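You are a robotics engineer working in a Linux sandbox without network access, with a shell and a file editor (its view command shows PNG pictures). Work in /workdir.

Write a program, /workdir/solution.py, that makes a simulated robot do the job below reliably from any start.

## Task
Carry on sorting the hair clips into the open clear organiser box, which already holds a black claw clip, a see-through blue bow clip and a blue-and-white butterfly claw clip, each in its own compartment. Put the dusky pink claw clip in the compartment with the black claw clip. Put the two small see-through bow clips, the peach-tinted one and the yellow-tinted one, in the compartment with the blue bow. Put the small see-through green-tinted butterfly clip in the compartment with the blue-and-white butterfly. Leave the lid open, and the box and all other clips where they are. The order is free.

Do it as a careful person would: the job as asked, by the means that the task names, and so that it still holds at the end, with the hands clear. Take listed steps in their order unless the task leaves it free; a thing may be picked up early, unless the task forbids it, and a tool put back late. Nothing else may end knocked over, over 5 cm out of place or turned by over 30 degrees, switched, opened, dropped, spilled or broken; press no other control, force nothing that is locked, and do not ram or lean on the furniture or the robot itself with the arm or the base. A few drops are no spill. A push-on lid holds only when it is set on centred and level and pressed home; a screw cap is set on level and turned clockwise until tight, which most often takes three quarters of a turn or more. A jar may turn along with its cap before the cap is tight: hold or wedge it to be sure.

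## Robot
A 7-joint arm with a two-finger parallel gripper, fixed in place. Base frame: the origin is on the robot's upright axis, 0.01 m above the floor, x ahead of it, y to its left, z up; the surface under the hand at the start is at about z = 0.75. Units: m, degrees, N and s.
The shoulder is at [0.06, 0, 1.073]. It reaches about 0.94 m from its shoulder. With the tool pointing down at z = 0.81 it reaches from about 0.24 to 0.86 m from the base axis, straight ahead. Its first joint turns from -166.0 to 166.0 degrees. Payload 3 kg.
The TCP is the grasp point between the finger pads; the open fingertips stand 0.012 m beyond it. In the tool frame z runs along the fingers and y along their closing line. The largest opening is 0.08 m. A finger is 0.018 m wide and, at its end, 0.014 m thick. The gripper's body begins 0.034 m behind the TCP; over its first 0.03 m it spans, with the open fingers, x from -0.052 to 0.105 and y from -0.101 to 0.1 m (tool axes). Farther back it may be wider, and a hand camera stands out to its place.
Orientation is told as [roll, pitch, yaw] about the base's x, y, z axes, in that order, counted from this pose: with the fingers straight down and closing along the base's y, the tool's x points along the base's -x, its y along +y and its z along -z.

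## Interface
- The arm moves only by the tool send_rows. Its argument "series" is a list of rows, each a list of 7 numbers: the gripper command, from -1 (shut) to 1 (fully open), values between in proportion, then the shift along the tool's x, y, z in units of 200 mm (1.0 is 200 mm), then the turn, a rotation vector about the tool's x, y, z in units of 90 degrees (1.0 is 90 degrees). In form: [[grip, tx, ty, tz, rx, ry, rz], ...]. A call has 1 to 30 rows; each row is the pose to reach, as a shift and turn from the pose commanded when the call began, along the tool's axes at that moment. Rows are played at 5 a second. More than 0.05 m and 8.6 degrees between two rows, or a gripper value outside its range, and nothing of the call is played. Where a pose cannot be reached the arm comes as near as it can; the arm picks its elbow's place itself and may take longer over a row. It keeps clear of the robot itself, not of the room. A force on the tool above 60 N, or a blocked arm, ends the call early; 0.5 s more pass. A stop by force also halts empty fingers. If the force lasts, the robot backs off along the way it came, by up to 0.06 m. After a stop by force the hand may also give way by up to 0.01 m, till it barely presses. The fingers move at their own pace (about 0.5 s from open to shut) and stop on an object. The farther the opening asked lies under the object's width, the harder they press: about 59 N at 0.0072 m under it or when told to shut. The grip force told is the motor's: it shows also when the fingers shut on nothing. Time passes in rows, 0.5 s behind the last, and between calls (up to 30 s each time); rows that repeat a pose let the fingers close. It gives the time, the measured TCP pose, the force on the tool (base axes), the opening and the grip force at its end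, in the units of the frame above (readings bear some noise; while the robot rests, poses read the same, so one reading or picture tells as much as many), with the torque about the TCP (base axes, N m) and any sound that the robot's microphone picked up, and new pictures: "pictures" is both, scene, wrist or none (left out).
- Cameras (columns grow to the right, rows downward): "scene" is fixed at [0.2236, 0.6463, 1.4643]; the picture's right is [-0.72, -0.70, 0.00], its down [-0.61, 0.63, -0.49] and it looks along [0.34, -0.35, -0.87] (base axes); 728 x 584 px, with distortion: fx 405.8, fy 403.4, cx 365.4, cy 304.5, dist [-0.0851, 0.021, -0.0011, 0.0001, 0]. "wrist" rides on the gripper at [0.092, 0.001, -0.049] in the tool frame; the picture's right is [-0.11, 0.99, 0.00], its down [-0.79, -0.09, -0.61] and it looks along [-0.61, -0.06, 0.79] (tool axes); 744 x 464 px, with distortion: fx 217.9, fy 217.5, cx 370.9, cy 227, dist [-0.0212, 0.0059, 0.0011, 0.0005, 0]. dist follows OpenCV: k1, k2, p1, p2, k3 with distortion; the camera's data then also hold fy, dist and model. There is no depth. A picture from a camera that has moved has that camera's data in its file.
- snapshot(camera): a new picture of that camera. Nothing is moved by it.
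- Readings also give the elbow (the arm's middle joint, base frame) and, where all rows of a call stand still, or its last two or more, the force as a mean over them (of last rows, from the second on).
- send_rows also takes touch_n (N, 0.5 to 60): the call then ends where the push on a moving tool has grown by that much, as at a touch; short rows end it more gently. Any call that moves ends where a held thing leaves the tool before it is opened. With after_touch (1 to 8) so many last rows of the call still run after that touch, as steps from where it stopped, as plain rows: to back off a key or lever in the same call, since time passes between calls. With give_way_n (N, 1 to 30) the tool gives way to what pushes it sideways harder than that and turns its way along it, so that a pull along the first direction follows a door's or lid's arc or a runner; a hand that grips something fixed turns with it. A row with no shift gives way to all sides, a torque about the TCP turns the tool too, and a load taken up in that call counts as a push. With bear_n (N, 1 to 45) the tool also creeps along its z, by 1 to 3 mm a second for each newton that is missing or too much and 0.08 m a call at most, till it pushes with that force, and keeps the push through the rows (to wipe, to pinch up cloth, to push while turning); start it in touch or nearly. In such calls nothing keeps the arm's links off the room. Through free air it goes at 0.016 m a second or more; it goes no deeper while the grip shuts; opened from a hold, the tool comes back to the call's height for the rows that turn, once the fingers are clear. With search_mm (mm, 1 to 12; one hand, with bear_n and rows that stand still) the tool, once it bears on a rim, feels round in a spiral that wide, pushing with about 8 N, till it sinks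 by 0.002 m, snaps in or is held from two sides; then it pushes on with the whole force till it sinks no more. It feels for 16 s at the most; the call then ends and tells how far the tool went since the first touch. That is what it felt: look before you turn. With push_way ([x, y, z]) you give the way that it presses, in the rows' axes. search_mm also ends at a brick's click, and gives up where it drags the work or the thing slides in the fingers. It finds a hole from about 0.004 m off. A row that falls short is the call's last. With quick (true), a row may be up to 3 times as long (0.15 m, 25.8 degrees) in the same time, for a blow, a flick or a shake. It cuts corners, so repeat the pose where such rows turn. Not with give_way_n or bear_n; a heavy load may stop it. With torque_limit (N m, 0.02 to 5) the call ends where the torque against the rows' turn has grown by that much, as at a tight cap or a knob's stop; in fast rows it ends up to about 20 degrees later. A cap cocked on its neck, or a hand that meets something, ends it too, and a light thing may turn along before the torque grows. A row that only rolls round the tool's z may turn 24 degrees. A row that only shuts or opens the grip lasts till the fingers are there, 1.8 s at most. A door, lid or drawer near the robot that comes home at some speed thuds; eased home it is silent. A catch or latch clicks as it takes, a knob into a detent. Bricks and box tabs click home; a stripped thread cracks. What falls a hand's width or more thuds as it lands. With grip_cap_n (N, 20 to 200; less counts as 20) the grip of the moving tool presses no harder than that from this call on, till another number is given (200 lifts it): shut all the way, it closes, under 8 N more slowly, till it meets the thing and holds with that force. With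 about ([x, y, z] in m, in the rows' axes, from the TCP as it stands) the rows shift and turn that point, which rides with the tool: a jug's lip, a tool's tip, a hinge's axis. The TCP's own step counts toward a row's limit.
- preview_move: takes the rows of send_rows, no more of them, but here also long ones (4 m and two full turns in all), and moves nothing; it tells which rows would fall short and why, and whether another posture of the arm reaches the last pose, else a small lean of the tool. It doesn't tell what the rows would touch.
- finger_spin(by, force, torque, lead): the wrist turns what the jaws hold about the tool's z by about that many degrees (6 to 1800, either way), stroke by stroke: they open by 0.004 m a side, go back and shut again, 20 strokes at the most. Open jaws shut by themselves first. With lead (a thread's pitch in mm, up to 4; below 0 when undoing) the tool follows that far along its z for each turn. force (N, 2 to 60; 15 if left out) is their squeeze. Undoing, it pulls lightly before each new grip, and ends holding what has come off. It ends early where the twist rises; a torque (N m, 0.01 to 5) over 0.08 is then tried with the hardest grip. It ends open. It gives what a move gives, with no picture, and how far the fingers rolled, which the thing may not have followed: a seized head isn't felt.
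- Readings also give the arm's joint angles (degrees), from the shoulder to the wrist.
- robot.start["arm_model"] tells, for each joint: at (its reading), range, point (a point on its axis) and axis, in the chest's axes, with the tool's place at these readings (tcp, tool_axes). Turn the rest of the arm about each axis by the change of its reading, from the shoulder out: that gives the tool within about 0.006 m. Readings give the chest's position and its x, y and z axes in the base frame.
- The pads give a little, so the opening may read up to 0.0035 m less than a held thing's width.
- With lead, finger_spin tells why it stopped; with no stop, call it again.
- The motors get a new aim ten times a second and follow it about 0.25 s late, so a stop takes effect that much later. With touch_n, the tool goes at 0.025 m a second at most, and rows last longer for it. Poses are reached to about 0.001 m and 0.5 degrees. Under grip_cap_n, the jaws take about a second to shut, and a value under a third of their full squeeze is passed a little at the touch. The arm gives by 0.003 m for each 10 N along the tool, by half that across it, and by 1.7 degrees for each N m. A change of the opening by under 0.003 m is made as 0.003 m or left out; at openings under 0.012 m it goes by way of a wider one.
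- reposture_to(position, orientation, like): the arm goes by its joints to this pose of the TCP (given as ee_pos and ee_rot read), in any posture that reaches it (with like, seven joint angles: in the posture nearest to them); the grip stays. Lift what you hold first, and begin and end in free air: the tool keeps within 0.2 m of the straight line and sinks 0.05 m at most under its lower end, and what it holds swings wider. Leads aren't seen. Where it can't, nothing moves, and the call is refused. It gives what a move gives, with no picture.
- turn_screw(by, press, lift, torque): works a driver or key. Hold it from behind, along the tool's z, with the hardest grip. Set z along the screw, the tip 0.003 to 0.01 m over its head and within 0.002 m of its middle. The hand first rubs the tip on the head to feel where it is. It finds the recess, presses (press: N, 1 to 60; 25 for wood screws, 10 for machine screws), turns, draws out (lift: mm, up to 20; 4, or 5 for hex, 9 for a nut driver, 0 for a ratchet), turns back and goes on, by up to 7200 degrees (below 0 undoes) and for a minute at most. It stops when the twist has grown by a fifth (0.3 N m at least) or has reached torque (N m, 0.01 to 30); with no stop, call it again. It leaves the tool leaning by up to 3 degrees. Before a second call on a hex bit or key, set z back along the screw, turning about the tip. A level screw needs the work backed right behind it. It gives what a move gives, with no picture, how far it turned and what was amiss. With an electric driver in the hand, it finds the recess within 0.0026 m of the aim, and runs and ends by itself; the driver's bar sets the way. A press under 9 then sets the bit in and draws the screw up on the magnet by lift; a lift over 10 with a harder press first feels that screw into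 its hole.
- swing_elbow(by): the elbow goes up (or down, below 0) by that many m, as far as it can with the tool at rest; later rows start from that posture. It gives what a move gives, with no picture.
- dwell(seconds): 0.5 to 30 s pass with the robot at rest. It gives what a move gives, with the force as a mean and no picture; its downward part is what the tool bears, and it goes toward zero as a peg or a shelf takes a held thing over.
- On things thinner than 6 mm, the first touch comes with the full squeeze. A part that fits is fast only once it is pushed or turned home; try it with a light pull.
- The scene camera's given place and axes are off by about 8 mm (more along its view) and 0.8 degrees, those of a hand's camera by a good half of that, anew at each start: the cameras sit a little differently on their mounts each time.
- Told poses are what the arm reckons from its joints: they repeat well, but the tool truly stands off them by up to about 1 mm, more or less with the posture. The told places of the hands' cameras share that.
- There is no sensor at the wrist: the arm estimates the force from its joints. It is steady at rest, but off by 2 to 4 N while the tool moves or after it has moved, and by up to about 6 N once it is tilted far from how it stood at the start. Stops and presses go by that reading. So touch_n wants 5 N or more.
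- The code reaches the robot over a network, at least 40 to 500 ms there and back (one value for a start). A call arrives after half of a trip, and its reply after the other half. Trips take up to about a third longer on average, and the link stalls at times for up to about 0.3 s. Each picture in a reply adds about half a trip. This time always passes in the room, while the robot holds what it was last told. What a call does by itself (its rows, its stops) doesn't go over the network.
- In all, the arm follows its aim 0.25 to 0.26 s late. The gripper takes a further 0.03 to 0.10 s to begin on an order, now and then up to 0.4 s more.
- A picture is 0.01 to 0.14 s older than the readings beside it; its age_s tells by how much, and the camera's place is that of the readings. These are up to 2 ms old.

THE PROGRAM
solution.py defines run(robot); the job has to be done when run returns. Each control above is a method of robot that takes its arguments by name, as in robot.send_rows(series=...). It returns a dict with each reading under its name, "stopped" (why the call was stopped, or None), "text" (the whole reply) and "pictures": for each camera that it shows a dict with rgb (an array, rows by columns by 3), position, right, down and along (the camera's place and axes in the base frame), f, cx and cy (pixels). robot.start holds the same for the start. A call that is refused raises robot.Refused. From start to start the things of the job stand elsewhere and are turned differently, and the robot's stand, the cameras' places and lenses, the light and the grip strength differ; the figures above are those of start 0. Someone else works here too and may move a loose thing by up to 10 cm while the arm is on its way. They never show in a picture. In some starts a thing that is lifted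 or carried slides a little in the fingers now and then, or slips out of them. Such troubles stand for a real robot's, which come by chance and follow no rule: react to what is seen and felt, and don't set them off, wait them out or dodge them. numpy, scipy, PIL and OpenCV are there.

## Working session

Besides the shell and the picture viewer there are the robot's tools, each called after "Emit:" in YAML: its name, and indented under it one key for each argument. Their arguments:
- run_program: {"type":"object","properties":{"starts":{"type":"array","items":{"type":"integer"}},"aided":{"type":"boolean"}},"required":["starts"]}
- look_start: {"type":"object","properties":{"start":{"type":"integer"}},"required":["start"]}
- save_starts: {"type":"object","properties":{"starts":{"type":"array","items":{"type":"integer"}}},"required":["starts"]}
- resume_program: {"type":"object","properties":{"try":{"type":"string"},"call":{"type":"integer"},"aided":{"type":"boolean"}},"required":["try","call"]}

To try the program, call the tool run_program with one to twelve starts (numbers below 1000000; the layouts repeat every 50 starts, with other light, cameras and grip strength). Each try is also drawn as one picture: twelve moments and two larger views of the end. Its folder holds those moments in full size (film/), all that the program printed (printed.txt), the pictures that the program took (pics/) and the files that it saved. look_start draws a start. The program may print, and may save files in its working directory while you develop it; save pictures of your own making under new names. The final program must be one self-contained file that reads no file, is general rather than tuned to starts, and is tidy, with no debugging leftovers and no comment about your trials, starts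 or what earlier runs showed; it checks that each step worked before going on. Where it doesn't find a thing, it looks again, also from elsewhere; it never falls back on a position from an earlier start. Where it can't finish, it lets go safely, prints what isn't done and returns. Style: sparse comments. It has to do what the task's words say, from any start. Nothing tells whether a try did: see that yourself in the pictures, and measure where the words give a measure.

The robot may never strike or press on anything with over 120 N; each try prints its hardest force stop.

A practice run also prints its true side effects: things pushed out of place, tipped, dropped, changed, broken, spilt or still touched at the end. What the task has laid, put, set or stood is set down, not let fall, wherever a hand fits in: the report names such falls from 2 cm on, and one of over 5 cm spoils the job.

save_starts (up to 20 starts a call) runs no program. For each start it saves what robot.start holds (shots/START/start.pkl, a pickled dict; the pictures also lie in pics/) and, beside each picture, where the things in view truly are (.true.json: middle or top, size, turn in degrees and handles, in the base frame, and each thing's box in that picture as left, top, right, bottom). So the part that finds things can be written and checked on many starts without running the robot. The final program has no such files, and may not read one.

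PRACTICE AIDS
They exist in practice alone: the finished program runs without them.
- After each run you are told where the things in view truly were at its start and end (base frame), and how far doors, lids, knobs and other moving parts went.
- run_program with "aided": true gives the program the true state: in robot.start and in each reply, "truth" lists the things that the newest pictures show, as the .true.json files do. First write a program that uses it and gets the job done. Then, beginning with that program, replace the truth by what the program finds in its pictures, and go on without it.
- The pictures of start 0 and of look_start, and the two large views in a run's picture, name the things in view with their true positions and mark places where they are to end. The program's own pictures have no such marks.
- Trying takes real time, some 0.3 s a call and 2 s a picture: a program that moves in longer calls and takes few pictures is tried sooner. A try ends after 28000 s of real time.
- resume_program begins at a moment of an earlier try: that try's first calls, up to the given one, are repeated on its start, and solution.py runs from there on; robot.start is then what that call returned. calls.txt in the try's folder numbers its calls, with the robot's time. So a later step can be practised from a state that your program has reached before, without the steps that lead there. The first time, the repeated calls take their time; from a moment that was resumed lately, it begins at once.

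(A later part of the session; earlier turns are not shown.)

Emit:
run_program:
  starts: [213,228,219,250,251,252,253,254,255,256,257,258]
  aided: true

```text
start 213: the program ran to its end; ended at 326 s after 195 calls; force stops 0; side effects: none; picture: runs/037_start213/film.png
truly, at the start (base frame, m): pink claw hair clip middle [0.614, 0.496, 0.774], turned -18.0 degrees; organiser box first compartment top [0.73, 0.409, 0.771], turned -77.0 degrees; peach bow hair clip middle [0.525, 0.404, 0.774], turned 2.0 degrees; organiser box third compartment top [0.747, 0.336, 0.771], turned -77.0 degrees; green butterfly hair clip middle [0.618, 0.627, 0.774], turned 116.0 degrees; organiser box fifth compartment top [0.764, 0.263, 0.771], turned -77.0 degrees; yellow bow hair clip middle [0.62, 0.711, 0.774], turned -125.0 degrees
truly, at the end (base frame, m): pink claw hair clip middle [0.732, 0.406, 0.788], turned 10.0 degrees; organiser box first compartment top [0.73, 0.409, 0.771], turned -77.0 degrees; peach bow hair clip middle [0.727, 0.335, 0.777], turned 7.0 degrees; organiser box third compartment top [0.747, 0.336, 0.771], turned -77.0 degrees; organiser box fifth compartment top [0.764, 0.263, 0.771], turned -77.0 degrees; yellow bow hair clip middle [0.744, 0.329, 0.785], turned -167.0 degrees; pink claw hair clip jaw middle [0.721, 0.41, 0.795], turned to -0.0 degrees (shut 0.0, open 52.0); black claw hair clip jaw middle [0.754, 0.413, 0.785], turned to -0.0 degrees (shut 0.0, open 52.0); black claw hair clip middle [0.752, 0.413, 0.776], turned -83.0 degrees; blue bow hair clip middle [0.766, 0.342, 0.783], turned -86.0 degrees; clear organiser box middle [0.748, 0.317, 0.795], turned -77.0 degrees; yellow box handle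 middle [0.829, 0.336, 0.799], turned to 0.4 degrees (shut 0.0, open 90.0); organiser box lid middle [0.853, 0.341, 0.799], turned to 194.0 degrees (shut 0.0, open 194.0); blue butterfly claw hair clip jaw middle [0.779, 0.265, 0.794], turned to -0.0 degrees (shut 0.0, open 52.0); blue butterfly claw hair clip middle [0.779, 0.265, 0.781], turned -97.0 degrees; black flat hair clip jaw middle [0.587, 0.304, 0.778], turned to -0.0 degrees (shut 0.0, open 26.0)
truly, parts that move: pink plush hair clip jaw turns from 0 (shut) to 24 (open) degrees: -0 at the start, -0 to -0 on the way, -0 at the end; pink flat hair clip jaw turns from 0 (shut) to 26 (open) degrees: -0 at the start, -0 to -0 on the way, -0 at the end; frosted flat hair clip jaw turns from 0 (shut) to 26 (open) degrees: -0 at the start, -0 to -0 on the way, -0 at the end; blue flat hair clip jaw turns from 0 (shut) to 26 (open) degrees: -0 at the start, -0 to -0 on the way, -0 at the end; blue butterfly claw hair clip jaw turns from 0 (shut) to 52 (open) degrees: -0 at the start, -0 to -0 on the way, -0 at the end; yellow box handle turns from 0 (shut) to 90 (open) degrees: 0.3 at the start, 0.3 to 0.4 on the way, 0.4 at the end; organiser box lid turns from 0 (shut) to 194 (open) degrees: 194 at the start, 194 to 194 on the way, 194 at the end; black claw hair clip jaw turns from 0 (shut) to 52 (open) degrees: -0 at the start, -0 to -0 on the way, -0 at the end

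start 228: the program ran to its end; ended at 425 s after 245 calls; force stops 0; side effects: none; picture: runs/037_start228/film.png
truly, at the start (base frame, m): pink claw hair clip middle [0.676, 0.119, 0.756], turned -28.0 degrees; organiser box first compartment top [0.77, 0.0, 0.753], turned -104.0 degrees; peach bow hair clip middle [0.537, 0.265, 0.756], turned -133.0 degrees; organiser box third compartment top [0.752, -0.072, 0.753], turned -104.0 degrees; green butterfly hair clip middle [0.768, 0.272, 0.756], turned 107.0 degrees; organiser box fifth compartment top [0.733, -0.145, 0.753], turned -104.0 degrees; yellow bow hair clip middle [0.463, 0.084, 0.756], turned 89.0 degrees; cream spotted bow hair clip middle [0.522, -0.106, 0.759], turned -5.0 degrees; silver bow hair clip middle [0.514, -0.168, 0.757], turned 10.0 degrees; pink bear hair clip middle [0.55, -0.077, 0.758], turned -93.0 degrees; long pale pink hair clip middle [0.569, -0.098, 0.756], turned -3.0 degrees; blue star hair clip middle [0.586, -0.073, 0.757], turned -103.0 degrees; lilac flower hair clip middle [0.598, -0.101, 0.763], turned 8.0 degrees; black flat hair clip jaw middle [0.599, -0.051, 0.761], turned to -0.0 degrees (shut 0.0, open 26.0); black flat hair clip middle [0.603, -0.058, 0.758], turned -44.0 degrees; pink flat hair clip jaw middle [0.596, -0.142, 0.762], turned to -0.0 degrees (shut 0.0, open 26.0)
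truly, at the end (base frame, m): pink claw hair clip middle [0.76, 0.001, 0.759], turned -21.0 degrees; organiser box first compartment top [0.77, 0.0, 0.753], turned -104.0 degrees; peach bow hair clip middle [0.746, -0.066, 0.758], turned 166.0 degrees; organiser box third compartment top [0.752, -0.072, 0.753], turned -104.0 degrees; green butterfly hair clip middle [0.711, -0.144, 0.76], turned 166.0 degrees; organiser box fifth compartment top [0.733, -0.145, 0.753], turned -104.0 degrees; yellow bow hair clip middle [0.751, -0.076, 0.767], turned -167.0 degrees; pink claw hair clip jaw middle [0.761, 0.003, 0.773], turned to -0.0 degrees (shut 0.0, open 52.0); black claw hair clip jaw middle [0.796, -0.006, 0.767], turned to -0.0 degrees (shut 0.0, open 52.0); black claw hair clip middle [0.794, -0.006, 0.758], turned -104.0 degrees; yellow bow hair clip jaw middle [0.75, -0.07, 0.767], turned to -0.0 degrees (shut 0.0, open 24.0); blue bow hair clip middle [0.77, -0.076, 0.766], turned -110.0 degrees; clear organiser box middle [0.744, -0.09, 0.777], turned -104.0 degrees; yellow box handle middle [0.824, -0.11, 0.781], turned to 0.3 degrees (shut 0.0, open 90.0); organiser box lid middle [0.848, -0.116, 0.781], turned to 194.0 degrees (shut 0.0, open 194.0); blue butterfly claw hair clip jaw middle [0.748, -0.149, 0.776], turned to -0.0 degrees (shut 0.0, open 52.0)
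truly, parts that move: black flat hair clip jaw turns from 0 (shut) to 26 (open) degrees: -0 at the start, -0 to -0 on the way, -0 at the end; pink flat hair clip jaw turns from 0 (shut) to 26 (open) degrees: -0 at the start, -0 to -0 on the way, -0 at the end; pink claw hair clip jaw turns from 0 (shut) to 52 (open) degrees: -0 at the start, -0 to -0 on the way, -0 at the end; black claw hair clip jaw turns from 0 (shut) to 52 (open) degrees: -0 at the start, -0 to -0 on the way, -0 at the end; blue star hair clip jaw turns from 0 (shut) to 24 (open) degrees: -0 at the start, -0 to -0 on the way, -0 at the end; blue butterfly claw hair clip jaw turns from 0 (shut) to 52 (open) degrees: -0 at the start, -0 to -0 on the way, -0 at the end; yellow box handle turns from 0 (shut) to 90 (open) degrees: 0.3 at the start, 0.3 to 0.3 on the way, 0.3 at the end; organiser box lid turns from 0 (shut) to 194 (open) degrees: 194 at the start, 194 to 194 on the way, 194 at the end
Trying again: the fingers shut on nothing
Trying again: the clip has slipped out
Trying again: the clip has slipped out

start 219: the program ran to its end; ended at 286 s after 181 calls; force stops 0; side effects: green butterfly hair clip was let fall 3 cm into its place; picture: runs/037_start219/film.png
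truly, at the start (base frame, m): pink claw hair clip middle [0.62, 0.37, 0.774], turned -29.0 degrees; organiser box first compartment top [0.737, 0.261, 0.77], turned -100.0 degrees; peach bow hair clip middle [0.52, 0.35, 0.774], turned 179.0 degrees; organiser box third compartment top [0.724, 0.187, 0.77], turned -100.0 degrees; green butterfly hair clip middle [0.645, 0.537, 0.774], turned -68.0 degrees; organiser box fifth compartment top [0.71, 0.113, 0.77], turned -100.0 degrees; yellow bow hair clip middle [0.543, 0.259, 0.774], turned 157.0 degrees; white plush rabbit middle [0.557, -0.041, 0.784]; silver bow hair clip middle [0.534, 0.077, 0.774], turned -65.0 degrees; pink plush hair clip jaw middle [0.648, -0.025, 0.801], turned to -0.0 degrees (shut 0.0, open 24.0); cream spotted bow hair clip middle [0.505, 0.121, 0.776], turned 0.0 degrees; pink plush hair clip middle [0.652, -0.025, 0.797], turned 3.0 degrees; pink flat hair clip jaw middle [0.602, 0.097, 0.779], turned to -0.0 degrees (shut 0.0, open 26.0); pink flat hair clip middle [0.596, 0.092, 0.774], turned -140.0 degrees; long pale pink hair clip middle [0.552, 0.133, 0.774], turned 1.0 degrees; pink plush middle [0.655, -0.014, 0.781]
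truly, at the end (base frame, m): pink claw hair clip middle [0.721, 0.261, 0.777], turned -15.0 degrees; organiser box first compartment top [0.736, 0.26, 0.77], turned -100.0 degrees; peach bow hair clip middle [0.715, 0.19, 0.777], turned -163.0 degrees; organiser box third compartment top [0.723, 0.187, 0.77], turned -100.0 degrees; organiser box fifth compartment top [0.709, 0.113, 0.77], turned -100.0 degrees; yellow bow hair clip middle [0.715, 0.198, 0.786], turned 167.0 degrees; pink claw hair clip jaw middle [0.721, 0.264, 0.79], turned to -0.0 degrees (shut 0.0, open 52.0); black claw hair clip jaw middle [0.76, 0.256, 0.785], turned to -0.0 degrees (shut 0.0, open 52.0); black claw hair clip middle [0.758, 0.257, 0.776], turned -103.0 degrees; yellow bow hair clip jaw middle [0.713, 0.193, 0.784], turned to -0.0 degrees (shut 0.0, open 24.0); blue bow hair clip middle [0.741, 0.185, 0.783], turned -108.0 degrees; clear organiser box middle [0.716, 0.169, 0.795], turned -100.0 degrees; yellow box handle middle [0.798, 0.154, 0.798], turned to 0.4 degrees (shut 0.0, open 90.0); organiser box lid middle [0.822, 0.149, 0.799], turned to 194.0 degrees (shut 0.0, open 194.0); blue butterfly claw hair clip jaw middle [0.724, 0.109, 0.794], turned to -0.0 degrees (shut 0.0, open 52.0); blue butterfly claw hair clip middle [0.724, 0.109, 0.78], turned -120.0 degrees
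truly, parts that move: pink plush hair clip jaw turns from 0 (shut) to 24 (open) degrees: -0 at the start, -0 to -0 on the way, -0 at the end; pink flat hair clip jaw turns from 0 (shut) to 26 (open) degrees: -0 at the start, -0 to -0 on the way, -0 at the end; blue butterfly claw hair clip jaw turns from 0 (shut) to 52 (open) degrees: -0 at the start, -0 to -0 on the way, -0 at the end; frosted flat hair clip jaw turns from 0 (shut) to 26 (open) degrees: -0 at the start, -0 to -0 on the way, -0 at the end; black flat hair clip jaw turns from 0 (shut) to 26 (open) degrees: -0 at the start, -0 to -0 on the way, -0 at the end; yellow box handle turns from 0 (shut) to 90 (open) degrees: 0.3 at the start, 0.3 to 0.4 on the way, 0.4 at the end; organiser box lid turns from 0 (shut) to 194 (open) degrees: 194 at the start, 194 to 194 on the way, 194 at the end; black claw hair clip jaw turns from 0 (shut) to 52 (open) degrees: -0 at the start, -0 to -0 on the way, -0 at the end
Trying again: the clip has slipped out

start 250: the program ran to its end; ended at 413 s after 202 calls; force stops 0; side effects: green butterfly hair clip was let fall 3 cm into its place; picture: runs/037_start250/film.png
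truly, at the start (base frame, m): pink claw hair clip middle [0.647, 0.412, 0.756], turned -25.0 degrees; organiser box first compartment top [0.749, 0.305, 0.753], turned -88.0 degrees; peach bow hair clip middle [0.755, 0.561, 0.757], turned -103.0 degrees; organiser box third compartment top [0.752, 0.23, 0.753], turned -88.0 degrees; green butterfly hair clip middle [0.531, 0.542, 0.757], turned -171.0 degrees; organiser box fifth compartment top [0.755, 0.155, 0.753], turned -88.0 degrees; yellow bow hair clip middle [0.715, 0.615, 0.757], turned 143.0 degrees; cream spotted bow hair clip middle [0.541, 0.165, 0.759], turned 0.0 degrees; silver bow hair clip middle [0.554, 0.109, 0.757], turned 0.0 degrees; pink bear hair clip middle [0.567, 0.197, 0.758], turned -88.0 degrees; long pale pink hair clip middle [0.587, 0.178, 0.756], turned 2.0 degrees; blue star hair clip middle [0.603, 0.204, 0.757], turned -98.0 degrees; black flat hair clip jaw middle [0.612, 0.223, 0.765], turned to -0.0 degrees (shut 0.0, open 26.0); lilac flower hair clip middle [0.617, 0.177, 0.763], turned 13.0 degrees; black flat hair clip middle [0.617, 0.218, 0.76], turned -38.0 degrees; pink flat hair clip jaw middle [0.63, 0.114, 0.762], turned to -0.0 degrees (shut 0.0, open 26.0)
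truly, at the end (base frame, m): pink claw hair clip middle [0.74, 0.303, 0.759], turned -2.0 degrees; organiser box first compartment top [0.748, 0.305, 0.753], turned -88.0 degrees; peach bow hair clip middle [0.747, 0.233, 0.76], turned -148.0 degrees; organiser box third compartment top [0.752, 0.23, 0.753], turned -88.0 degrees; green butterfly hair clip middle [0.74, 0.154, 0.767], turned 177.0 degrees; yellow bow hair clip middle [0.74, 0.217, 0.768], turned -175.0 degrees; pink claw hair clip jaw middle [0.74, 0.306, 0.773], turned to -0.0 degrees (shut 0.0, open 52.0); black claw hair clip jaw middle [0.776, 0.306, 0.768], turned to -0.0 degrees (shut 0.0, open 52.0); black claw hair clip middle [0.774, 0.306, 0.759], turned -89.0 degrees; blue bow hair clip middle [0.769, 0.232, 0.766], turned -95.0 degrees; yellow bow hair clip jaw middle [0.74, 0.222, 0.767], turned to -0.0 degrees (shut 0.0, open 24.0); clear organiser box middle [0.749, 0.211, 0.778], turned -88.0 degrees; yellow box handle middle [0.832, 0.215, 0.781], turned to 0.4 degrees (shut 0.0, open 90.0); organiser box lid middle [0.857, 0.216, 0.782], turned to 194.0 degrees (shut 0.0, open 194.0); blue butterfly claw hair clip jaw middle [0.77, 0.155, 0.777], turned to -0.0 degrees (shut 0.0, open 52.0); frosted flat hair clip jaw middle [0.648, 0.208, 0.756], turned to -0.0 degrees (shut 0.0, open 26.0)
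truly, parts that move: black flat hair clip jaw turns from 0 (shut) to 26 (open) degrees: -0 at the start, -0 to -0 on the way, -0 at the end; pink flat hair clip jaw turns from 0 (shut) to 26 (open) degrees: -0 at the start, -0 to -0 on the way, -0 at the end; blue butterfly claw hair clip jaw turns from 0 (shut) to 52 (open) degrees: -0 at the start, -0 to -0 on the way, -0 at the end; frosted flat hair clip jaw turns from 0 (shut) to 26 (open) degrees: -0 at the start, -0 to -0 on the way, -0 at the end; blue flat hair clip jaw turns from 0 (shut) to 26 (open) degrees: -0 at the start, -0 to -0 on the way, -0 at the end; yellow box handle turns from 0 (shut) to 90 (open) degrees: 0.3 at the start, 0.3 to 0.4 on the way, 0.4 at the end; organiser box lid turns from 0 (shut) to 194 (open) degrees: 194 at the start, 194 to 194 on the way, 194 at the end; black claw hair clip jaw turns from 0 (shut) to 52 (open) degrees: -0 at the start, -0 to -0 on the way, -0 at the end

start 251: the program ran to its end; ended at 261 s after 148 calls; force stops 0; side effects: clip blue tipped; green butterfly hair clip was let fall 3 cm into its place; picture: runs/037_start251/film.png
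truly, at the start (base frame, m): pink claw hair clip middle [0.665, 0.307, 0.767], turned -18.0 degrees; organiser box first compartment top [0.78, 0.216, 0.764], turned -101.0 degrees; peach bow hair clip middle [0.475, 0.373, 0.768], turned -5.0 degrees; organiser box third compartment top [0.767, 0.142, 0.764], turned -101.0 degrees; green butterfly hair clip middle [0.624, 0.462, 0.768], turned -116.0 degrees; organiser box fifth compartment top [0.753, 0.068, 0.764], turned -101.0 degrees; yellow bow hair clip middle [0.505, 0.237, 0.768], turned -149.0 degrees; silver bow hair clip middle [0.471, 0.054, 0.768], turned -20.0 degrees; cream spotted bow hair clip middle [0.524, 0.08, 0.77], turned -5.0 degrees; pink bear hair clip middle [0.552, 0.11, 0.769], turned -92.0 degrees; long pale pink hair clip middle [0.572, 0.089, 0.767], turned -2.0 degrees; lilac flower hair clip middle [0.601, 0.086, 0.774], turned 8.0 degrees; blue star hair clip middle [0.586, 0.115, 0.768], turned -103.0 degrees; white plush rabbit middle [0.565, -0.086, 0.778]; pink flat hair clip jaw middle [0.626, 0.012, 0.773], turned to -0.0 degrees (shut 0.0, open 26.0); pink flat hair clip middle [0.619, 0.011, 0.768], turned -176.0 degrees
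truly, at the end (base frame, m): pink claw hair clip middle [0.773, 0.215, 0.77], turned -11.0 degrees; organiser box first compartment top [0.779, 0.215, 0.764], turned -100.0 degrees; peach bow hair clip middle [0.751, 0.147, 0.771], turned -21.0 degrees; organiser box third compartment top [0.766, 0.141, 0.764], turned -100.0 degrees; organiser box fifth compartment top [0.752, 0.068, 0.764], turned -100.0 degrees; yellow bow hair clip middle [0.754, 0.134, 0.778], turned -166.0 degrees; pink claw hair clip jaw middle [0.773, 0.218, 0.784], turned to -0.0 degrees (shut 0.0, open 52.0); black claw hair clip jaw middle [0.808, 0.21, 0.779], turned to -0.0 degrees (shut 0.0, open 52.0); black claw hair clip middle [0.806, 0.21, 0.77], turned -101.0 degrees; yellow bow hair clip jaw middle [0.753, 0.14, 0.778], turned to -0.0 degrees (shut 0.0, open 24.0); blue bow hair clip middle [0.792, 0.138, 0.776], turned -126.0 degrees; clear organiser box middle [0.759, 0.124, 0.789], turned -100.0 degrees; blue bow hair clip jaw middle [0.791, 0.141, 0.771], turned to -0.0 degrees (shut 0.0, open 24.0); yellow box handle middle [0.841, 0.109, 0.792], turned to 0.3 degrees (shut 0.0, open 90.0); organiser box lid middle [0.865, 0.104, 0.793], turned to 194.0 degrees (shut 0.0, open 194.0); blue butterfly claw hair clip jaw middle [0.767, 0.064, 0.788], turned to -0.0 degrees (shut 0.0, open 52.0)
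truly, parts that move: pink flat hair clip jaw turns from 0 (shut) to 26 (open) degrees: -0 at the start, -0 to -0 on the way, -0 at the end; black flat hair clip jaw turns from 0 (shut) to 26 (open) degrees: -0 at the start, -0 to -0 on the way, -0 at the end; frosted flat hair clip jaw turns from 0 (shut) to 26 (open) degrees: -0 at the start, -0 to -0 on the way, -0 at the end; blue butterfly claw hair clip jaw turns from 0 (shut) to 52 (open) degrees: -0 at the start, -0 to -0 on the way, -0 at the end; yellow box handle turns from 0 (shut) to 90 (open) degrees: 0.2 at the start, 0.2 to 0.3 on the way, 0.3 at the end; organiser box lid turns from 0 (shut) to 194 (open) degrees: 194 at the start, 194 to 194 on the way, 194 at the end; black claw hair clip jaw turns from 0 (shut) to 52 (open) degrees: -0 at the start, -0 to -0 on the way, -0 at the end; organiser box latch turns from 0 (shut) to 100 (open) degrees: 70 at the start, 70 to 70 on the way, 70 at the end

start 252: the program ran to its end; ended at 230 s after 153 calls; force stops 0; side effects: none; picture: runs/037_start252/film.png
truly, at the start (base frame, m): pink claw hair clip middle [0.688, 0.414, 0.762], turned -27.0 degrees; organiser box first compartment top [0.795, 0.316, 0.759], turned -88.0 degrees; peach bow hair clip middle [0.613, 0.437, 0.763], turned -14.0 degrees; organiser box third compartment top [0.798, 0.241, 0.759], turned -88.0 degrees; green butterfly hair clip middle [0.613, 0.554, 0.763], turned -171.0 degrees; organiser box fifth compartment top [0.8, 0.166, 0.759], turned -88.0 degrees; yellow bow hair clip middle [0.541, 0.504, 0.763], turned 131.0 degrees; cream spotted bow hair clip middle [0.56, 0.191, 0.765], turned -2.0 degrees; cream spotted bow hair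 clip jaw middle [0.557, 0.192, 0.759], turned to -0.0 degrees (shut 0.0, open 24.0); pink bear hair clip middle [0.588, 0.222, 0.764], turned -90.0 degrees; silver bow hair clip middle [0.563, 0.155, 0.763], turned -31.0 degrees; long pale pink hair clip middle [0.608, 0.202, 0.762], turned 0.0 degrees; blue star hair clip middle [0.627, 0.228, 0.763], turned -100.0 degrees; lilac flower hair clip middle [0.637, 0.201, 0.769], turned 11.0 degrees; black flat hair clip jaw middle [0.643, 0.258, 0.762], turned to -0.0 degrees (shut 0.0, open 26.0); black flat hair clip middle [0.649, 0.252, 0.757], turned -48.0 degrees
truly, at the end (base frame, m): pink claw hair clip middle [0.787, 0.315, 0.765], turned 2.0 degrees; organiser box first compartment top [0.794, 0.316, 0.759], turned -88.0 degrees; peach bow hair clip middle [0.786, 0.243, 0.766], turned -15.0 degrees; organiser box third compartment top [0.797, 0.241, 0.759], turned -88.0 degrees; green butterfly hair clip middle [0.775, 0.167, 0.765], turned -52.0 degrees; organiser box fifth compartment top [0.799, 0.166, 0.759], turned -88.0 degrees; yellow bow hair clip middle [0.786, 0.228, 0.772], turned -176.0 degrees; pink claw hair clip jaw middle [0.786, 0.317, 0.779], turned to -0.0 degrees (shut 0.0, open 52.0); black claw hair clip jaw middle [0.823, 0.317, 0.773], turned to -0.0 degrees (shut 0.0, open 52.0); black claw hair clip middle [0.821, 0.317, 0.765], turned -88.0 degrees; blue bow hair clip middle [0.815, 0.244, 0.772], turned -96.0 degrees; yellow bow hair clip jaw middle [0.786, 0.234, 0.772], turned to -0.0 degrees (shut 0.0, open 24.0); clear organiser box middle [0.794, 0.223, 0.784], turned -88.0 degrees; yellow box handle middle [0.877, 0.226, 0.787], turned to 0.3 degrees (shut 0.0, open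 90.0); organiser box lid middle [0.901, 0.227, 0.788], turned to 194.0 degrees (shut 0.0, open 194.0); blue butterfly claw hair clip jaw middle [0.815, 0.166, 0.783], turned to -0.0 degrees (shut 0.0, open 52.0)
truly, parts that move: cream spotted bow hair clip jaw turns from 0 (shut) to 24 (open) degrees: -0 at the start, -0 to -0 on the way, -0 at the end; black flat hair clip jaw turns from 0 (shut) to 26 (open) degrees: -0 at the start, -0 to -0 on the way, -0 at the end; pink flat hair clip jaw turns from 0 (shut) to 26 (open) degrees: -0 at the start, -0 to -0 on the way, -0 at the end; frosted flat hair clip jaw turns from 0 (shut) to 26 (open) degrees: -0 at the start, -0 to -0 on the way, -0 at the end; blue flat hair clip jaw turns from 0 (shut) to 26 (open) degrees: -0 at the start, -0 to -0 on the way, -0 at the end; pink plush hair clip jaw turns from 0 (shut) to 24 (open) degrees: -0 at the start, -0 to -0 on the way, -0 at the end; blue butterfly claw hair clip jaw turns from 0 (shut) to 52 (open) degrees: -0 at the start, -0 to -0 on the way, -0 at the end; yellow box handle turns from 0 (shut) to 90 (open) degrees: 0.3 at the start, 0.3 to 0.3 on the way, 0.3 at the end

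start 253: the program ran to its end; ended at 1454 s after 849 calls; force stops 0; side effects: green butterfly hair clip was let fall 5 cm into its place; picture: runs/037_start253/film.png
truly, at the start (base frame, m): pink claw hair clip middle [0.678, 0.3, 0.761], turned -27.0 degrees; organiser box first compartment top [0.748, 0.238, 0.757], turned -92.0 degrees; peach bow hair clip middle [0.442, 0.216, 0.761], turned -75.0 degrees; organiser box third compartment top [0.746, 0.163, 0.757], turned -92.0 degrees; green butterfly hair clip middle [0.629, 0.249, 0.761], turned -173.0 degrees; organiser box fifth compartment top [0.743, 0.088, 0.757], turned -92.0 degrees; yellow bow hair clip middle [0.493, 0.276, 0.761], turned 133.0 degrees; cream spotted bow hair clip middle [0.526, 0.067, 0.763], turned 1.0 degrees; silver bow hair clip middle [0.517, 0.001, 0.761], turned -19.0 degrees; pink bear hair clip middle [0.551, 0.099, 0.762], turned -87.0 degrees; long pale pink hair clip middle [0.572, 0.08, 0.761], turned 3.0 degrees; lilac flower hair clip middle [0.601, 0.08, 0.767], turned 14.0 degrees; blue star hair clip middle [0.588, 0.106, 0.761], turned -98.0 degrees; black flat hair clip jaw middle [0.598, 0.13, 0.765], turned to -0.0 degrees (shut 0.0, open 26.0); pink flat hair clip jaw middle [0.611, 0.007, 0.766], turned to -0.0 degrees (shut 0.0, open 26.0); pink flat hair clip middle [0.605, 0.011, 0.761], turned 140.0 degrees
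truly, at the end (base frame, m): pink claw hair clip middle [0.74, 0.237, 0.764], turned -7.0 degrees; organiser box first compartment top [0.749, 0.238, 0.757], turned -92.0 degrees; peach bow hair clip middle [0.736, 0.162, 0.764], turned 4.0 degrees; organiser box third compartment top [0.746, 0.164, 0.757], turned -92.0 degrees; green butterfly hair clip middle [0.728, 0.084, 0.771], turned 166.0 degrees; organiser box fifth compartment top [0.743, 0.089, 0.757], turned -92.0 degrees; yellow bow hair clip middle [0.673, 0.063, 0.761], turned -2.0 degrees; blue butterfly claw hair clip jaw middle [0.758, 0.087, 0.781], turned to -0.0 degrees (shut 0.0, open 52.0); lilac flower hair clip middle [0.601, 0.08, 0.767], turned 14.0 degrees; pink flat hair clip jaw middle [0.611, 0.007, 0.766], turned to -0.0 degrees (shut 0.0, open 26.0); frosted flat hair clip jaw middle [0.648, 0.135, 0.76], turned to -0.0 degrees (shut 0.0, open 26.0); blue butterfly claw hair clip middle [0.758, 0.087, 0.767], turned -112.0 degrees; frosted flat hair clip middle [0.646, 0.128, 0.756], turned -104.0 degrees; clear organiser box middle [0.742, 0.145, 0.782], turned -92.0 degrees; pink flat hair clip middle [0.605, 0.011, 0.761], turned 140.0 degrees; black flat hair clip middle [0.603, 0.123, 0.762], turned -37.0 degrees
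truly, parts that move: black flat hair clip jaw turns from 0 (shut) to 26 (open) degrees: -0 at the start, -0 to -0 on the way, -0 at the end; pink flat hair clip jaw turns from 0 (shut) to 26 (open) degrees: -0 at the start, -0 to -0 on the way, -0 at the end; frosted flat hair clip jaw turns from 0 (shut) to 26 (open) degrees: -0 at the start, -0 to -0 on the way, -0 at the end; blue butterfly claw hair clip jaw turns from 0 (shut) to 52 (open) degrees: -0 at the start, -0 to -0 on the way, -0 at the end; yellow box handle turns from 0 (shut) to 90 (open) degrees: 0.3 at the start, 0.3 to 0.4 on the way, 0.4 at the end; organiser box lid turns from 0 (shut) to 194 (open) degrees: 194 at the start, 194 to 194 on the way, 194 at the end; black claw hair clip jaw turns from 0 (shut) to 52 (open) degrees: -0 at the start, -0 to -0 on the way, -0 at the end; blue bow hair clip jaw turns from 0 (shut) to 24 (open) degrees: -0 at the start, -0 to -0 on the way, -0 at the end
hand at the yellow bow
Trying again: no room for the hand at the yellow bow
Trying again: no room for the hand at the yellow bow
Trying again: no room for the hand at the yellow bow
Trying again: no room for the hand at the yellow bow
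Trying again: no room for the hand at the yellow bow
Trying again: no room for the hand at the yellow bow
Trying again: no room for the hand at the yellow bow
Trying again: no room for the hand at the yellow bow
Trying again: no room for the hand at the yellow bow
Trying again: no room for the hand at the yellow bow
Trying again: no room for the hand at the yellow bow
Trying again: no room for the hand at the yellow bow
Trying again: no room for the hand at the yellow bow
Trying again: no room for the hand at the yellow bow
Trying again: no room for the hand at the yellow bow
Trying again: no room for the hand at the yellow bow
Trying again: no room for the hand at the yellow bow
Trying again: no room for the hand at the yellow bow
Trying again: no room for the hand at the yellow bow
Trying again: no room for the hand at the yellow bow
Trying again: no room for the hand at the yellow bow
Trying again: no room for the hand at the yellow bow
Trying again: no room for the hand at the yellow bow
Trying again: no room for the hand at the yellow bow
Trying again: no room for the hand at the yellow bow
Trying again: no room for the hand at the yellow bow
Trying again: no room for the hand at the yellow bow
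Trying again: no room for the hand at the yellow bow
Trying again: no room for the hand at the yellow bow
Trying again: no room for the hand at the yellow bow
Trying again: no room for the hand at the yellow bow
Trying again: no room for the hand at the yellow bow
Trying again: no room for the hand at the yellow bow
Trying again: no room for the hand at the yellow bow
Trying again: no room for the hand at the yellow bow
Trying again: no room for the hand at the yellow bow
Trying again: no room for the hand at the yellow bow
Trying again: no room for the hand at the yellow bow
Trying again: no room for the hand at the yellow bow
Trying again: no room for the hand at the yellow bow
Trying again: no room for the hand at the yellow bow
Trying again: no room for the hand at the yellow bow
Trying again: no room for the hand at the yellow bow
Trying again: no room for the hand at the yellow bow
Not done: the yellow bow clip was not seen to end in its compartment.
Not done: the green butterfly clip was not seen to end in its compartment.

start 254: the program ran to its end; ended at 426 s after 204 calls; force stops 0; side effects: green butterfly hair clip was let fall 3 cm into its place; picture: runs/037_start254/film.png
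truly, at the start (base frame, m): pink claw hair clip middle [0.731, 0.358, 0.758], turned -31.0 degrees; organiser box first compartment top [0.76, 0.234, 0.755], turned -80.0 degrees; peach bow hair clip middle [0.647, 0.336, 0.759], turned 176.0 degrees; organiser box third compartment top [0.773, 0.16, 0.755], turned -80.0 degrees; green butterfly hair clip middle [0.738, 0.488, 0.759], turned 5.0 degrees; organiser box fifth compartment top [0.786, 0.086, 0.755], turned -80.0 degrees; yellow bow hair clip middle [0.621, 0.411, 0.759], turned -119.0 degrees
truly, at the end (base frame, m): pink claw hair clip middle [0.752, 0.231, 0.761], turned 9.0 degrees; organiser box first compartment top [0.759, 0.234, 0.755], turned -80.0 degrees; peach bow hair clip middle [0.759, 0.166, 0.763], turned -155.0 degrees; organiser box third compartment top [0.773, 0.16, 0.755], turned -80.0 degrees; green butterfly hair clip middle [0.758, 0.08, 0.76], turned -130.0 degrees; organiser box fifth compartment top [0.786, 0.086, 0.755], turned -80.0 degrees; yellow bow hair clip middle [0.765, 0.154, 0.766], turned -170.0 degrees; pink claw hair clip jaw middle [0.751, 0.234, 0.775], turned to -0.0 degrees (shut 0.0, open 52.0); black claw hair clip jaw middle [0.787, 0.239, 0.77], turned to -0.0 degrees (shut 0.0, open 52.0); black claw hair clip middle [0.785, 0.238, 0.761], turned -81.0 degrees; blue bow hair clip middle [0.791, 0.165, 0.768], turned -86.0 degrees; clear organiser box middle [0.773, 0.141, 0.78], turned -80.0 degrees; yellow box handle middle [0.854, 0.156, 0.783], turned to 0.3 degrees (shut 0.0, open 90.0); organiser box lid middle [0.879, 0.16, 0.784], turned to 194.0 degrees (shut 0.0, open 194.0); black flat hair clip jaw middle [0.648, 0.185, 0.758], turned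 to -0.0 degrees (shut 0.0, open 26.0); black flat hair clip middle [0.652, 0.179, 0.753], turned -61.0 degrees
truly, parts that move: black flat hair clip jaw turns from 0 (shut) to 26 (open) degrees: -0 at the start, -0 to -0 on the way, -0 at the end; frosted flat hair clip jaw turns from 0 (shut) to 26 (open) degrees: -0 at the start, -0 to -0 on the way, -0 at the end; long pale pink hair clip jaw turns from 0 (shut) to 24 (open) degrees: -0 at the start, -0 to -0 on the way, -0 at the end; blue butterfly claw hair clip jaw turns from 0 (shut) to 52 (open) degrees: -0 at the start, -0 to -0 on the way, -0 at the end; yellow box handle turns from 0 (shut) to 90 (open) degrees: 0.3 at the start, 0.3 to 0.3 on the way, 0.3 at the end; organiser box lid turns from 0 (shut) to 194 (open) degrees: 194 at the start, 194 to 194 on the way, 194 at the end; black claw hair clip jaw turns from 0 (shut) to 52 (open) degrees: -0 at the start, -0 to -0 on the way, -0 at the end; organiser box latch turns from 0 (shut) to 100 (open) degrees: 70 at the start, 70 to 70 on the way, 70 at the end
Trying again: the fingers shut on nothing

start 255: the program ran to its end; ended at 387 s after 210 calls; force stops 0; side effects: green butterfly hair clip was let fall 3 cm into its place; picture: runs/037_start255/film.png
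truly, at the start (base frame, m): pink claw hair clip middle [0.38, -0.635, 0.771], turned -99.0 degrees; organiser box first compartment top [0.307, -0.71, 0.768], turned -171.0 degrees; peach bow hair clip middle [0.425, -0.47, 0.771], turned -164.0 degrees; organiser box third compartment top [0.233, -0.723, 0.768], turned -171.0 degrees; green butterfly hair clip middle [0.657, -0.676, 0.771], turned 106.0 degrees; organiser box fifth compartment top [0.159, -0.735, 0.768], turned -171.0 degrees; yellow bow hair clip middle [0.215, -0.493, 0.771], turned -86.0 degrees; pink bear hair clip middle [0.178, -0.545, 0.772], turned -175.0 degrees; cream spotted bow hair clip middle [0.145, -0.521, 0.773], turned -87.0 degrees; black flat hair clip jaw middle [0.206, -0.587, 0.78], turned to -0.0 degrees (shut 0.0, open 26.0); long pale pink hair clip middle [0.16, -0.566, 0.771], turned -85.0 degrees; lilac flower hair clip middle [0.161, -0.595, 0.778], turned -74.0 degrees; blue star hair clip middle [0.188, -0.58, 0.771], turned 175.0 degrees; black flat hair clip middle [0.202, -0.592, 0.775], turned -123.0 degrees; silver bow hair clip middle [0.074, -0.498, 0.772], turned -172.0 degrees; frosted flat hair clip jaw middle [0.211, -0.622, 0.77], turned to -0.0 degrees (shut 0.0, open 26.0)
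truly, at the end (base frame, m): pink claw hair clip middle [0.304, -0.702, 0.774], turned -82.0 degrees; organiser box first compartment top [0.307, -0.71, 0.768], turned -170.0 degrees; peach bow hair clip middle [0.236, -0.717, 0.775], turned -68.0 degrees; organiser box third compartment top [0.233, -0.722, 0.768], turned -170.0 degrees; green butterfly hair clip middle [0.153, -0.71, 0.774], turned 102.0 degrees; yellow bow hair clip middle [0.242, -0.705, 0.783], turned -86.0 degrees; pink claw hair clip jaw middle [0.307, -0.702, 0.787], turned to -0.0 degrees (shut 0.0, open 52.0); black claw hair clip jaw middle [0.311, -0.737, 0.782], turned to -0.0 degrees (shut 0.0, open 52.0); black claw hair clip middle [0.311, -0.735, 0.773], turned -171.0 degrees; yellow bow hair clip jaw middle [0.236, -0.706, 0.781], turned to -0.0 degrees (shut 0.0, open 24.0); blue bow hair clip middle [0.237, -0.74, 0.78], turned -177.0 degrees; clear organiser box middle [0.214, -0.722, 0.792], turned -170.0 degrees; yellow box handle middle [0.228, -0.804, 0.796], turned to 0.4 degrees (shut 0.0, open 90.0); organiser box lid middle [0.232, -0.828, 0.796], turned to 194.0 degrees (shut 0.0, open 194.0); frosted flat hair clip jaw middle [0.211, -0.622, 0.77], turned to -0.0 degrees (shut 0.0, open 26.0); blue butterfly claw hair clip jaw middle [0.161, -0.75, 0.791], turned to -0.0 degrees (shut 0.0, open 52.0)
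truly, parts that move: black flat hair clip jaw turns from 0 (shut) to 26 (open) degrees: -0 at the start, -0 to -0 on the way, -0 at the end; frosted flat hair clip jaw turns from 0 (shut) to 26 (open) degrees: -0 at the start, -0 to -0 on the way, -0 at the end; pink claw hair clip jaw turns from 0 (shut) to 52 (open) degrees: -0 at the start, -0 to -0 on the way, -0 at the end; clear shell hair clip jaw turns from 0 (shut) to 24 (open) degrees: -0 at the start, -0 to -0 on the way, -0 at the end; black claw hair clip jaw turns from 0 (shut) to 52 (open) degrees: -0 at the start, -0 to -0 on the way, -0 at the end; blue butterfly claw hair clip jaw turns from 0 (shut) to 52 (open) degrees: -0 at the start, -0 to -0 on the way, -0 at the end; yellow box handle turns from 0 (shut) to 90 (open) degrees: 0.3 at the start, 0.3 to 0.4 on the way, 0.4 at the end; blue bow hair clip jaw turns from 0 (shut) to 24 (open) degrees: -0 at the start, -0 to -0 on the way, -0 at the end

start 256: the program ran to its end; ended at 282 s after 170 calls; force stops 0; side effects: none; picture: runs/037_start256/film.png
truly, at the start (base frame, m): pink claw hair clip middle [0.684, 0.231, 0.769], turned -23.0 degrees; organiser box first compartment top [0.744, 0.142, 0.766], turned -91.0 degrees; peach bow hair clip middle [0.506, 0.144, 0.77], turned 81.0 degrees; organiser box third compartment top [0.742, 0.067, 0.766], turned -91.0 degrees; green butterfly hair clip middle [0.72, 0.356, 0.77], turned -57.0 degrees; organiser box fifth compartment top [0.74, -0.008, 0.766], turned -91.0 degrees; yellow bow hair clip middle [0.592, 0.134, 0.77], turned -130.0 degrees; cream spotted bow hair clip middle [0.52, 0.002, 0.772], turned -3.0 degrees; pink bear hair clip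 middle [0.548, 0.033, 0.771], turned -92.0 degrees; cream spotted bow hair clip jaw middle [0.516, 0.004, 0.766], turned to -0.0 degrees (shut 0.0, open 24.0); long pale pink hair clip middle [0.567, 0.012, 0.769], turned -2.0 degrees; black flat hair clip jaw middle [0.598, 0.06, 0.774], turned to -0.0 degrees (shut 0.0, open 26.0); blue star hair clip middle [0.586, 0.037, 0.77], turned -102.0 degrees; black flat hair clip middle [0.601, 0.053, 0.771], turned -45.0 degrees; lilac flower hair clip middle [0.596, 0.01, 0.776], turned 9.0 degrees; silver bow hair clip middle [0.545, -0.058, 0.77], turned -58.0 degrees
truly, at the end (base frame, m): pink claw hair clip middle [0.735, 0.141, 0.772], turned -4.0 degrees; organiser box first compartment top [0.743, 0.142, 0.766], turned -91.0 degrees; peach bow hair clip middle [0.734, 0.068, 0.773], turned -143.0 degrees; organiser box third compartment top [0.741, 0.067, 0.766], turned -91.0 degrees; green butterfly hair clip middle [0.717, -0.007, 0.771], turned 134.0 degrees; organiser box fifth compartment top [0.74, -0.008, 0.766], turned -91.0 degrees; yellow bow hair clip middle [0.714, 0.066, 0.778], turned -40.0 degrees; pink claw hair clip jaw middle [0.734, 0.144, 0.786], turned to -0.0 degrees (shut 0.0, open 52.0); black claw hair clip jaw middle [0.771, 0.141, 0.78], turned to -0.0 degrees (shut 0.0, open 52.0); black claw hair clip middle [0.768, 0.141, 0.772], turned -91.0 degrees; blue bow hair clip middle [0.76, 0.068, 0.779], turned -100.0 degrees; clear organiser box middle [0.737, 0.049, 0.791], turned -91.0 degrees; yellow box handle middle [0.82, 0.047, 0.794], turned to 0.4 degrees (shut 0.0, open 90.0); organiser box lid middle [0.845, 0.046, 0.795], turned to 194.0 degrees (shut 0.0, open 194.0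); blue butterfly claw hair clip jaw middle [0.755, -0.009, 0.79], turned to -0.0 degrees (shut 0.0, open 52.0); frosted flat hair clip jaw middle [0.623, 0.067, 0.769], turned to -0.0 degrees (shut 0.0, open 26.0)
truly, parts that move: cream spotted bow hair clip jaw turns from 0 (shut) to 24 (open) degrees: -0 at the start, -0 to -0 on the way, -0 at the end; black flat hair clip jaw turns from 0 (shut) to 26 (open) degrees: -0 at the start, -0 to -0 on the way, -0 at the end; pink claw hair clip jaw turns from 0 (shut) to 52 (open) degrees: -0 at the start, -0 to -0 on the way, -0 at the end; black claw hair clip jaw turns from 0 (shut) to 52 (open) degrees: -0 at the start, -0 to -0 on the way, -0 at the end; frosted flat hair clip jaw turns from 0 (shut) to 26 (open) degrees: -0 at the start, -0 to -0 on the way, -0 at the end; blue butterfly claw hair clip jaw turns from 0 (shut) to 52 (open) degrees: -0 at the start, -0 to -0 on the way, -0 at the end; yellow box handle turns from 0 (shut) to 90 (open) degrees: 0.3 at the start, 0.3 to 0.4 on the way, 0.4 at the end; organiser box lid turns from 0 (shut) to 194 (open) degrees: 194 at the start, 194 to 194 on the way, 194 at the end

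start 257: the program ran to its end; ended at 357 s after 185 calls; force stops 0; side effects: green butterfly hair clip was let fall 3 cm into its place; picture: runs/037_start257/film.png
truly, at the start (base frame, m): pink claw hair clip middle [0.622, 0.243, 0.774], turned -24.0 degrees; organiser box first compartment top [0.703, 0.153, 0.771], turned -65.0 degrees; peach bow hair clip middle [0.53, 0.243, 0.774], turned 23.0 degrees; organiser box third compartment top [0.735, 0.085, 0.771], turned -65.0 degrees; green butterfly hair clip middle [0.713, 0.458, 0.774], turned 156.0 degrees; organiser box fifth compartment top [0.766, 0.017, 0.771], turned -65.0 degrees; yellow bow hair clip middle [0.662, 0.365, 0.774], turned -15.0 degrees; silver bow hair clip middle [0.509, -0.059, 0.775], turned -67.0 degrees; cream spotted bow hair clip middle [0.52, -0.015, 0.777], turned 2.0 degrees; white plush rabbit middle [0.581, -0.174, 0.785]; pink flat hair clip jaw middle [0.609, -0.064, 0.78], turned to -0.0 degrees (shut 0.0, open 26.0); cream spotted bow hair clip jaw middle [0.517, -0.014, 0.77], turned to -0.0 degrees (shut 0.0, open 24.0); pink flat hair clip middle [0.604, -0.06, 0.774], turned 144.0 degrees; blue flat hair clip jaw middle [0.605, -0.071, 0.773], turned to -0.0 degrees (shut 0.0, open 26.0); long pale pink hair clip middle [0.567, 0.0, 0.774], turned 4.0 degrees; lilac flower hair clip middle [0.596, 0.0, 0.781], turned 15.0 degrees
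truly, at the end (base frame, m): pink claw hair clip middle [0.697, 0.147, 0.783], turned 26.0 degrees; organiser box first compartment top [0.703, 0.152, 0.771], turned -65.0 degrees; peach bow hair clip middle [0.724, 0.082, 0.777], turned 18.0 degrees; organiser box third compartment top [0.735, 0.084, 0.771], turned -65.0 degrees; organiser box fifth compartment top [0.766, 0.016, 0.771], turned -65.0 degrees; yellow bow hair clip middle [0.734, 0.069, 0.783], turned 20.0 degrees; pink claw hair clip jaw middle [0.689, 0.148, 0.795], turned to -0.0 degrees (shut 0.0, open 52.0); black claw hair clip jaw middle [0.724, 0.162, 0.785], turned to -0.0 degrees (shut 0.0, open 52.0); black claw hair clip middle [0.722, 0.161, 0.776], turned -68.0 degrees; blue bow hair clip middle [0.751, 0.093, 0.784], turned -72.0 degrees; yellow bow hair clip jaw middle [0.731, 0.075, 0.784], turned to -0.0 degrees (shut 0.0, open 24.0); clear organiser box middle [0.74, 0.066, 0.795], turned -65.0 degrees; yellow box handle middle [0.815, 0.101, 0.799], turned to 0.3 degrees (shut 0.0, open 90.0); organiser box lid middle [0.837, 0.111, 0.799], turned to 194.0 degrees (shut 0.0, open 194.0); blue butterfly claw hair clip jaw middle [0.78, 0.022, 0.794], turned to -0.0 degrees (shut 0.0, open 52.0); black flat hair clip jaw middle [0.59, 0.05, 0.779], turned to -0.0 degrees (shut 0.0, open 26.0)
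truly, parts that move: pink flat hair clip jaw turns from 0 (shut) to 26 (open) degrees: -0 at the start, -0 to -0 on the way, -0 at the end; cream spotted bow hair clip jaw turns from 0 (shut) to 24 (open) degrees: -0 at the start, -0 to -0 on the way, -0 at the end; blue flat hair clip jaw turns from 0 (shut) to 26 (open) degrees: -0 at the start, -0 to -0 on the way, -0 at the end; black claw hair clip jaw turns from 0 (shut) to 52 (open) degrees: -0 at the start, -0 to -0 on the way, -0 at the end; pink claw hair clip jaw turns from 0 (shut) to 52 (open) degrees: -0 at the start, -0 to -0 on the way, -0 at the end; black flat hair clip jaw turns from 0 (shut) to 26 (open) degrees: -0 at the start, -0 to -0 on the way, -0 at the end; yellow box handle turns from 0 (shut) to 90 (open) degrees: 0.2 at the start, 0.2 to 0.3 on the way, 0.3 at the end; blue butterfly claw hair clip jaw turns from 0 (shut) to 52 (open) degrees: -0 at the start, -0 to -0 on the way, -0 at the end
Trying again: the fingers shut on nothing

start 258: the program ran to its end; ended at 224 s after 151 calls; force stops 0; side effects: green butterfly hair clip was let fall 3 cm into its place; picture: runs/037_start258/film.png
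truly, at the start (base frame, m): pink claw hair clip middle [0.683, 0.168, 0.76], turned -22.0 degrees; organiser box first compartment top [0.764, 0.059, 0.757], turned -88.0 degrees; peach bow hair clip middle [0.487, 0.12, 0.76], turned 167.0 degrees; organiser box third compartment top [0.766, -0.016, 0.757], turned -88.0 degrees; green butterfly hair clip middle [0.745, 0.164, 0.76], turned 61.0 degrees; organiser box fifth compartment top [0.768, -0.091, 0.757], turned -88.0 degrees; yellow bow hair clip middle [0.663, 0.304, 0.76], turned 9.0 degrees; silver bow hair clip middle [0.512, -0.075, 0.761], turned -5.0 degrees; cream spotted bow hair clip middle [0.527, -0.056, 0.763], turned -9.0 degrees; white plush rabbit middle [0.574, -0.225, 0.77]; pink bear hair clip middle [0.557, -0.03, 0.762], turned -91.0 degrees; long pale pink hair clip middle [0.576, -0.05, 0.76], turned -1.0 degrees; pink flat hair clip jaw middle [0.617, -0.127, 0.765], turned to -0.0 degrees (shut 0.0, open 26.0); pink flat hair clip middle [0.61, -0.125, 0.76], turned 161.0 degrees; lilac flower hair clip middle [0.605, -0.052, 0.767], turned 10.0 degrees; blue flat hair clip jaw middle [0.614, -0.135, 0.759], turned to -0.0 degrees (shut 0.0, open 26.0)
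truly, at the end (base frame, m): pink claw hair clip middle [0.756, 0.056, 0.769], turned 2.0 degrees; organiser box first compartment top [0.765, 0.058, 0.757], turned -88.0 degrees; peach bow hair clip middle [0.758, -0.014, 0.763], turned -158.0 degrees; organiser box third compartment top [0.767, -0.017, 0.757], turned -88.0 degrees; organiser box fifth compartment top [0.769, -0.092, 0.757], turned -88.0 degrees; yellow bow hair clip middle [0.765, -0.02, 0.773], turned 2.0 degrees; pink claw hair clip jaw middle [0.749, 0.06, 0.78], turned to -0.0 degrees (shut 0.0, open 52.0); black claw hair clip jaw middle [0.787, 0.059, 0.771], turned to -0.0 degrees (shut 0.0, open 52.0); black claw hair clip middle [0.785, 0.059, 0.762], turned -91.0 degrees; yellow bow hair clip jaw middle [0.765, -0.015, 0.771], turned to -0.0 degrees (shut 0.0, open 24.0); blue bow hair clip middle [0.785, -0.015, 0.769], turned -95.0 degrees; clear organiser box middle [0.764, -0.036, 0.781], turned -88.0 degrees; blue bow hair clip jaw middle [0.787, -0.012, 0.764], turned to -0.0 degrees (shut 0.0, open 24.0); yellow box handle middle [0.847, -0.033, 0.785], turned to 0.4 degrees (shut 0.0, open 90.0); organiser box lid middle [0.871, -0.033, 0.785], turned to 194.0 degrees (shut 0.0, open 194.0); frosted flat hair clip jaw middle [0.664, -0.007, 0.759], turned to -0.0 degrees (shut 0.0, open 26.0)
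truly, parts that move: pink flat hair clip jaw turns from 0 (shut) to 26 (open) degrees: -0 at the start, -0 to -0 on the way, -0 at the end; blue flat hair clip jaw turns from 0 (shut) to 26 (open) degrees: -0 at the start, -0 to -0 on the way, -0 at the end; pink claw hair clip jaw turns from 0 (shut) to 52 (open) degrees: -0 at the start, -0 to -0 on the way, -0 at the end; clear shell hair clip jaw turns from 0 (shut) to 24 (open) degrees: -0 at the start, -0 to -0 on the way, -0 at the end; black claw hair clip jaw turns from 0 (shut) to 52 (open) degrees: -0 at the start, -0 to -0 on the way, -0 at the end; black flat hair clip jaw turns from 0 (shut) to 26 (open) degrees: -0 at the start, -0 to -0 on the way, -0 at the end; frosted flat hair clip jaw turns from 0 (shut) to 26 (open) degrees: -0 at the start, -0 to -0 on the way, -0 at the end; blue butterfly claw hair clip jaw turns from 0 (shut) to 52 (open) degrees: -0 at the start, -0 to -0 on the way, -0 at the end
```

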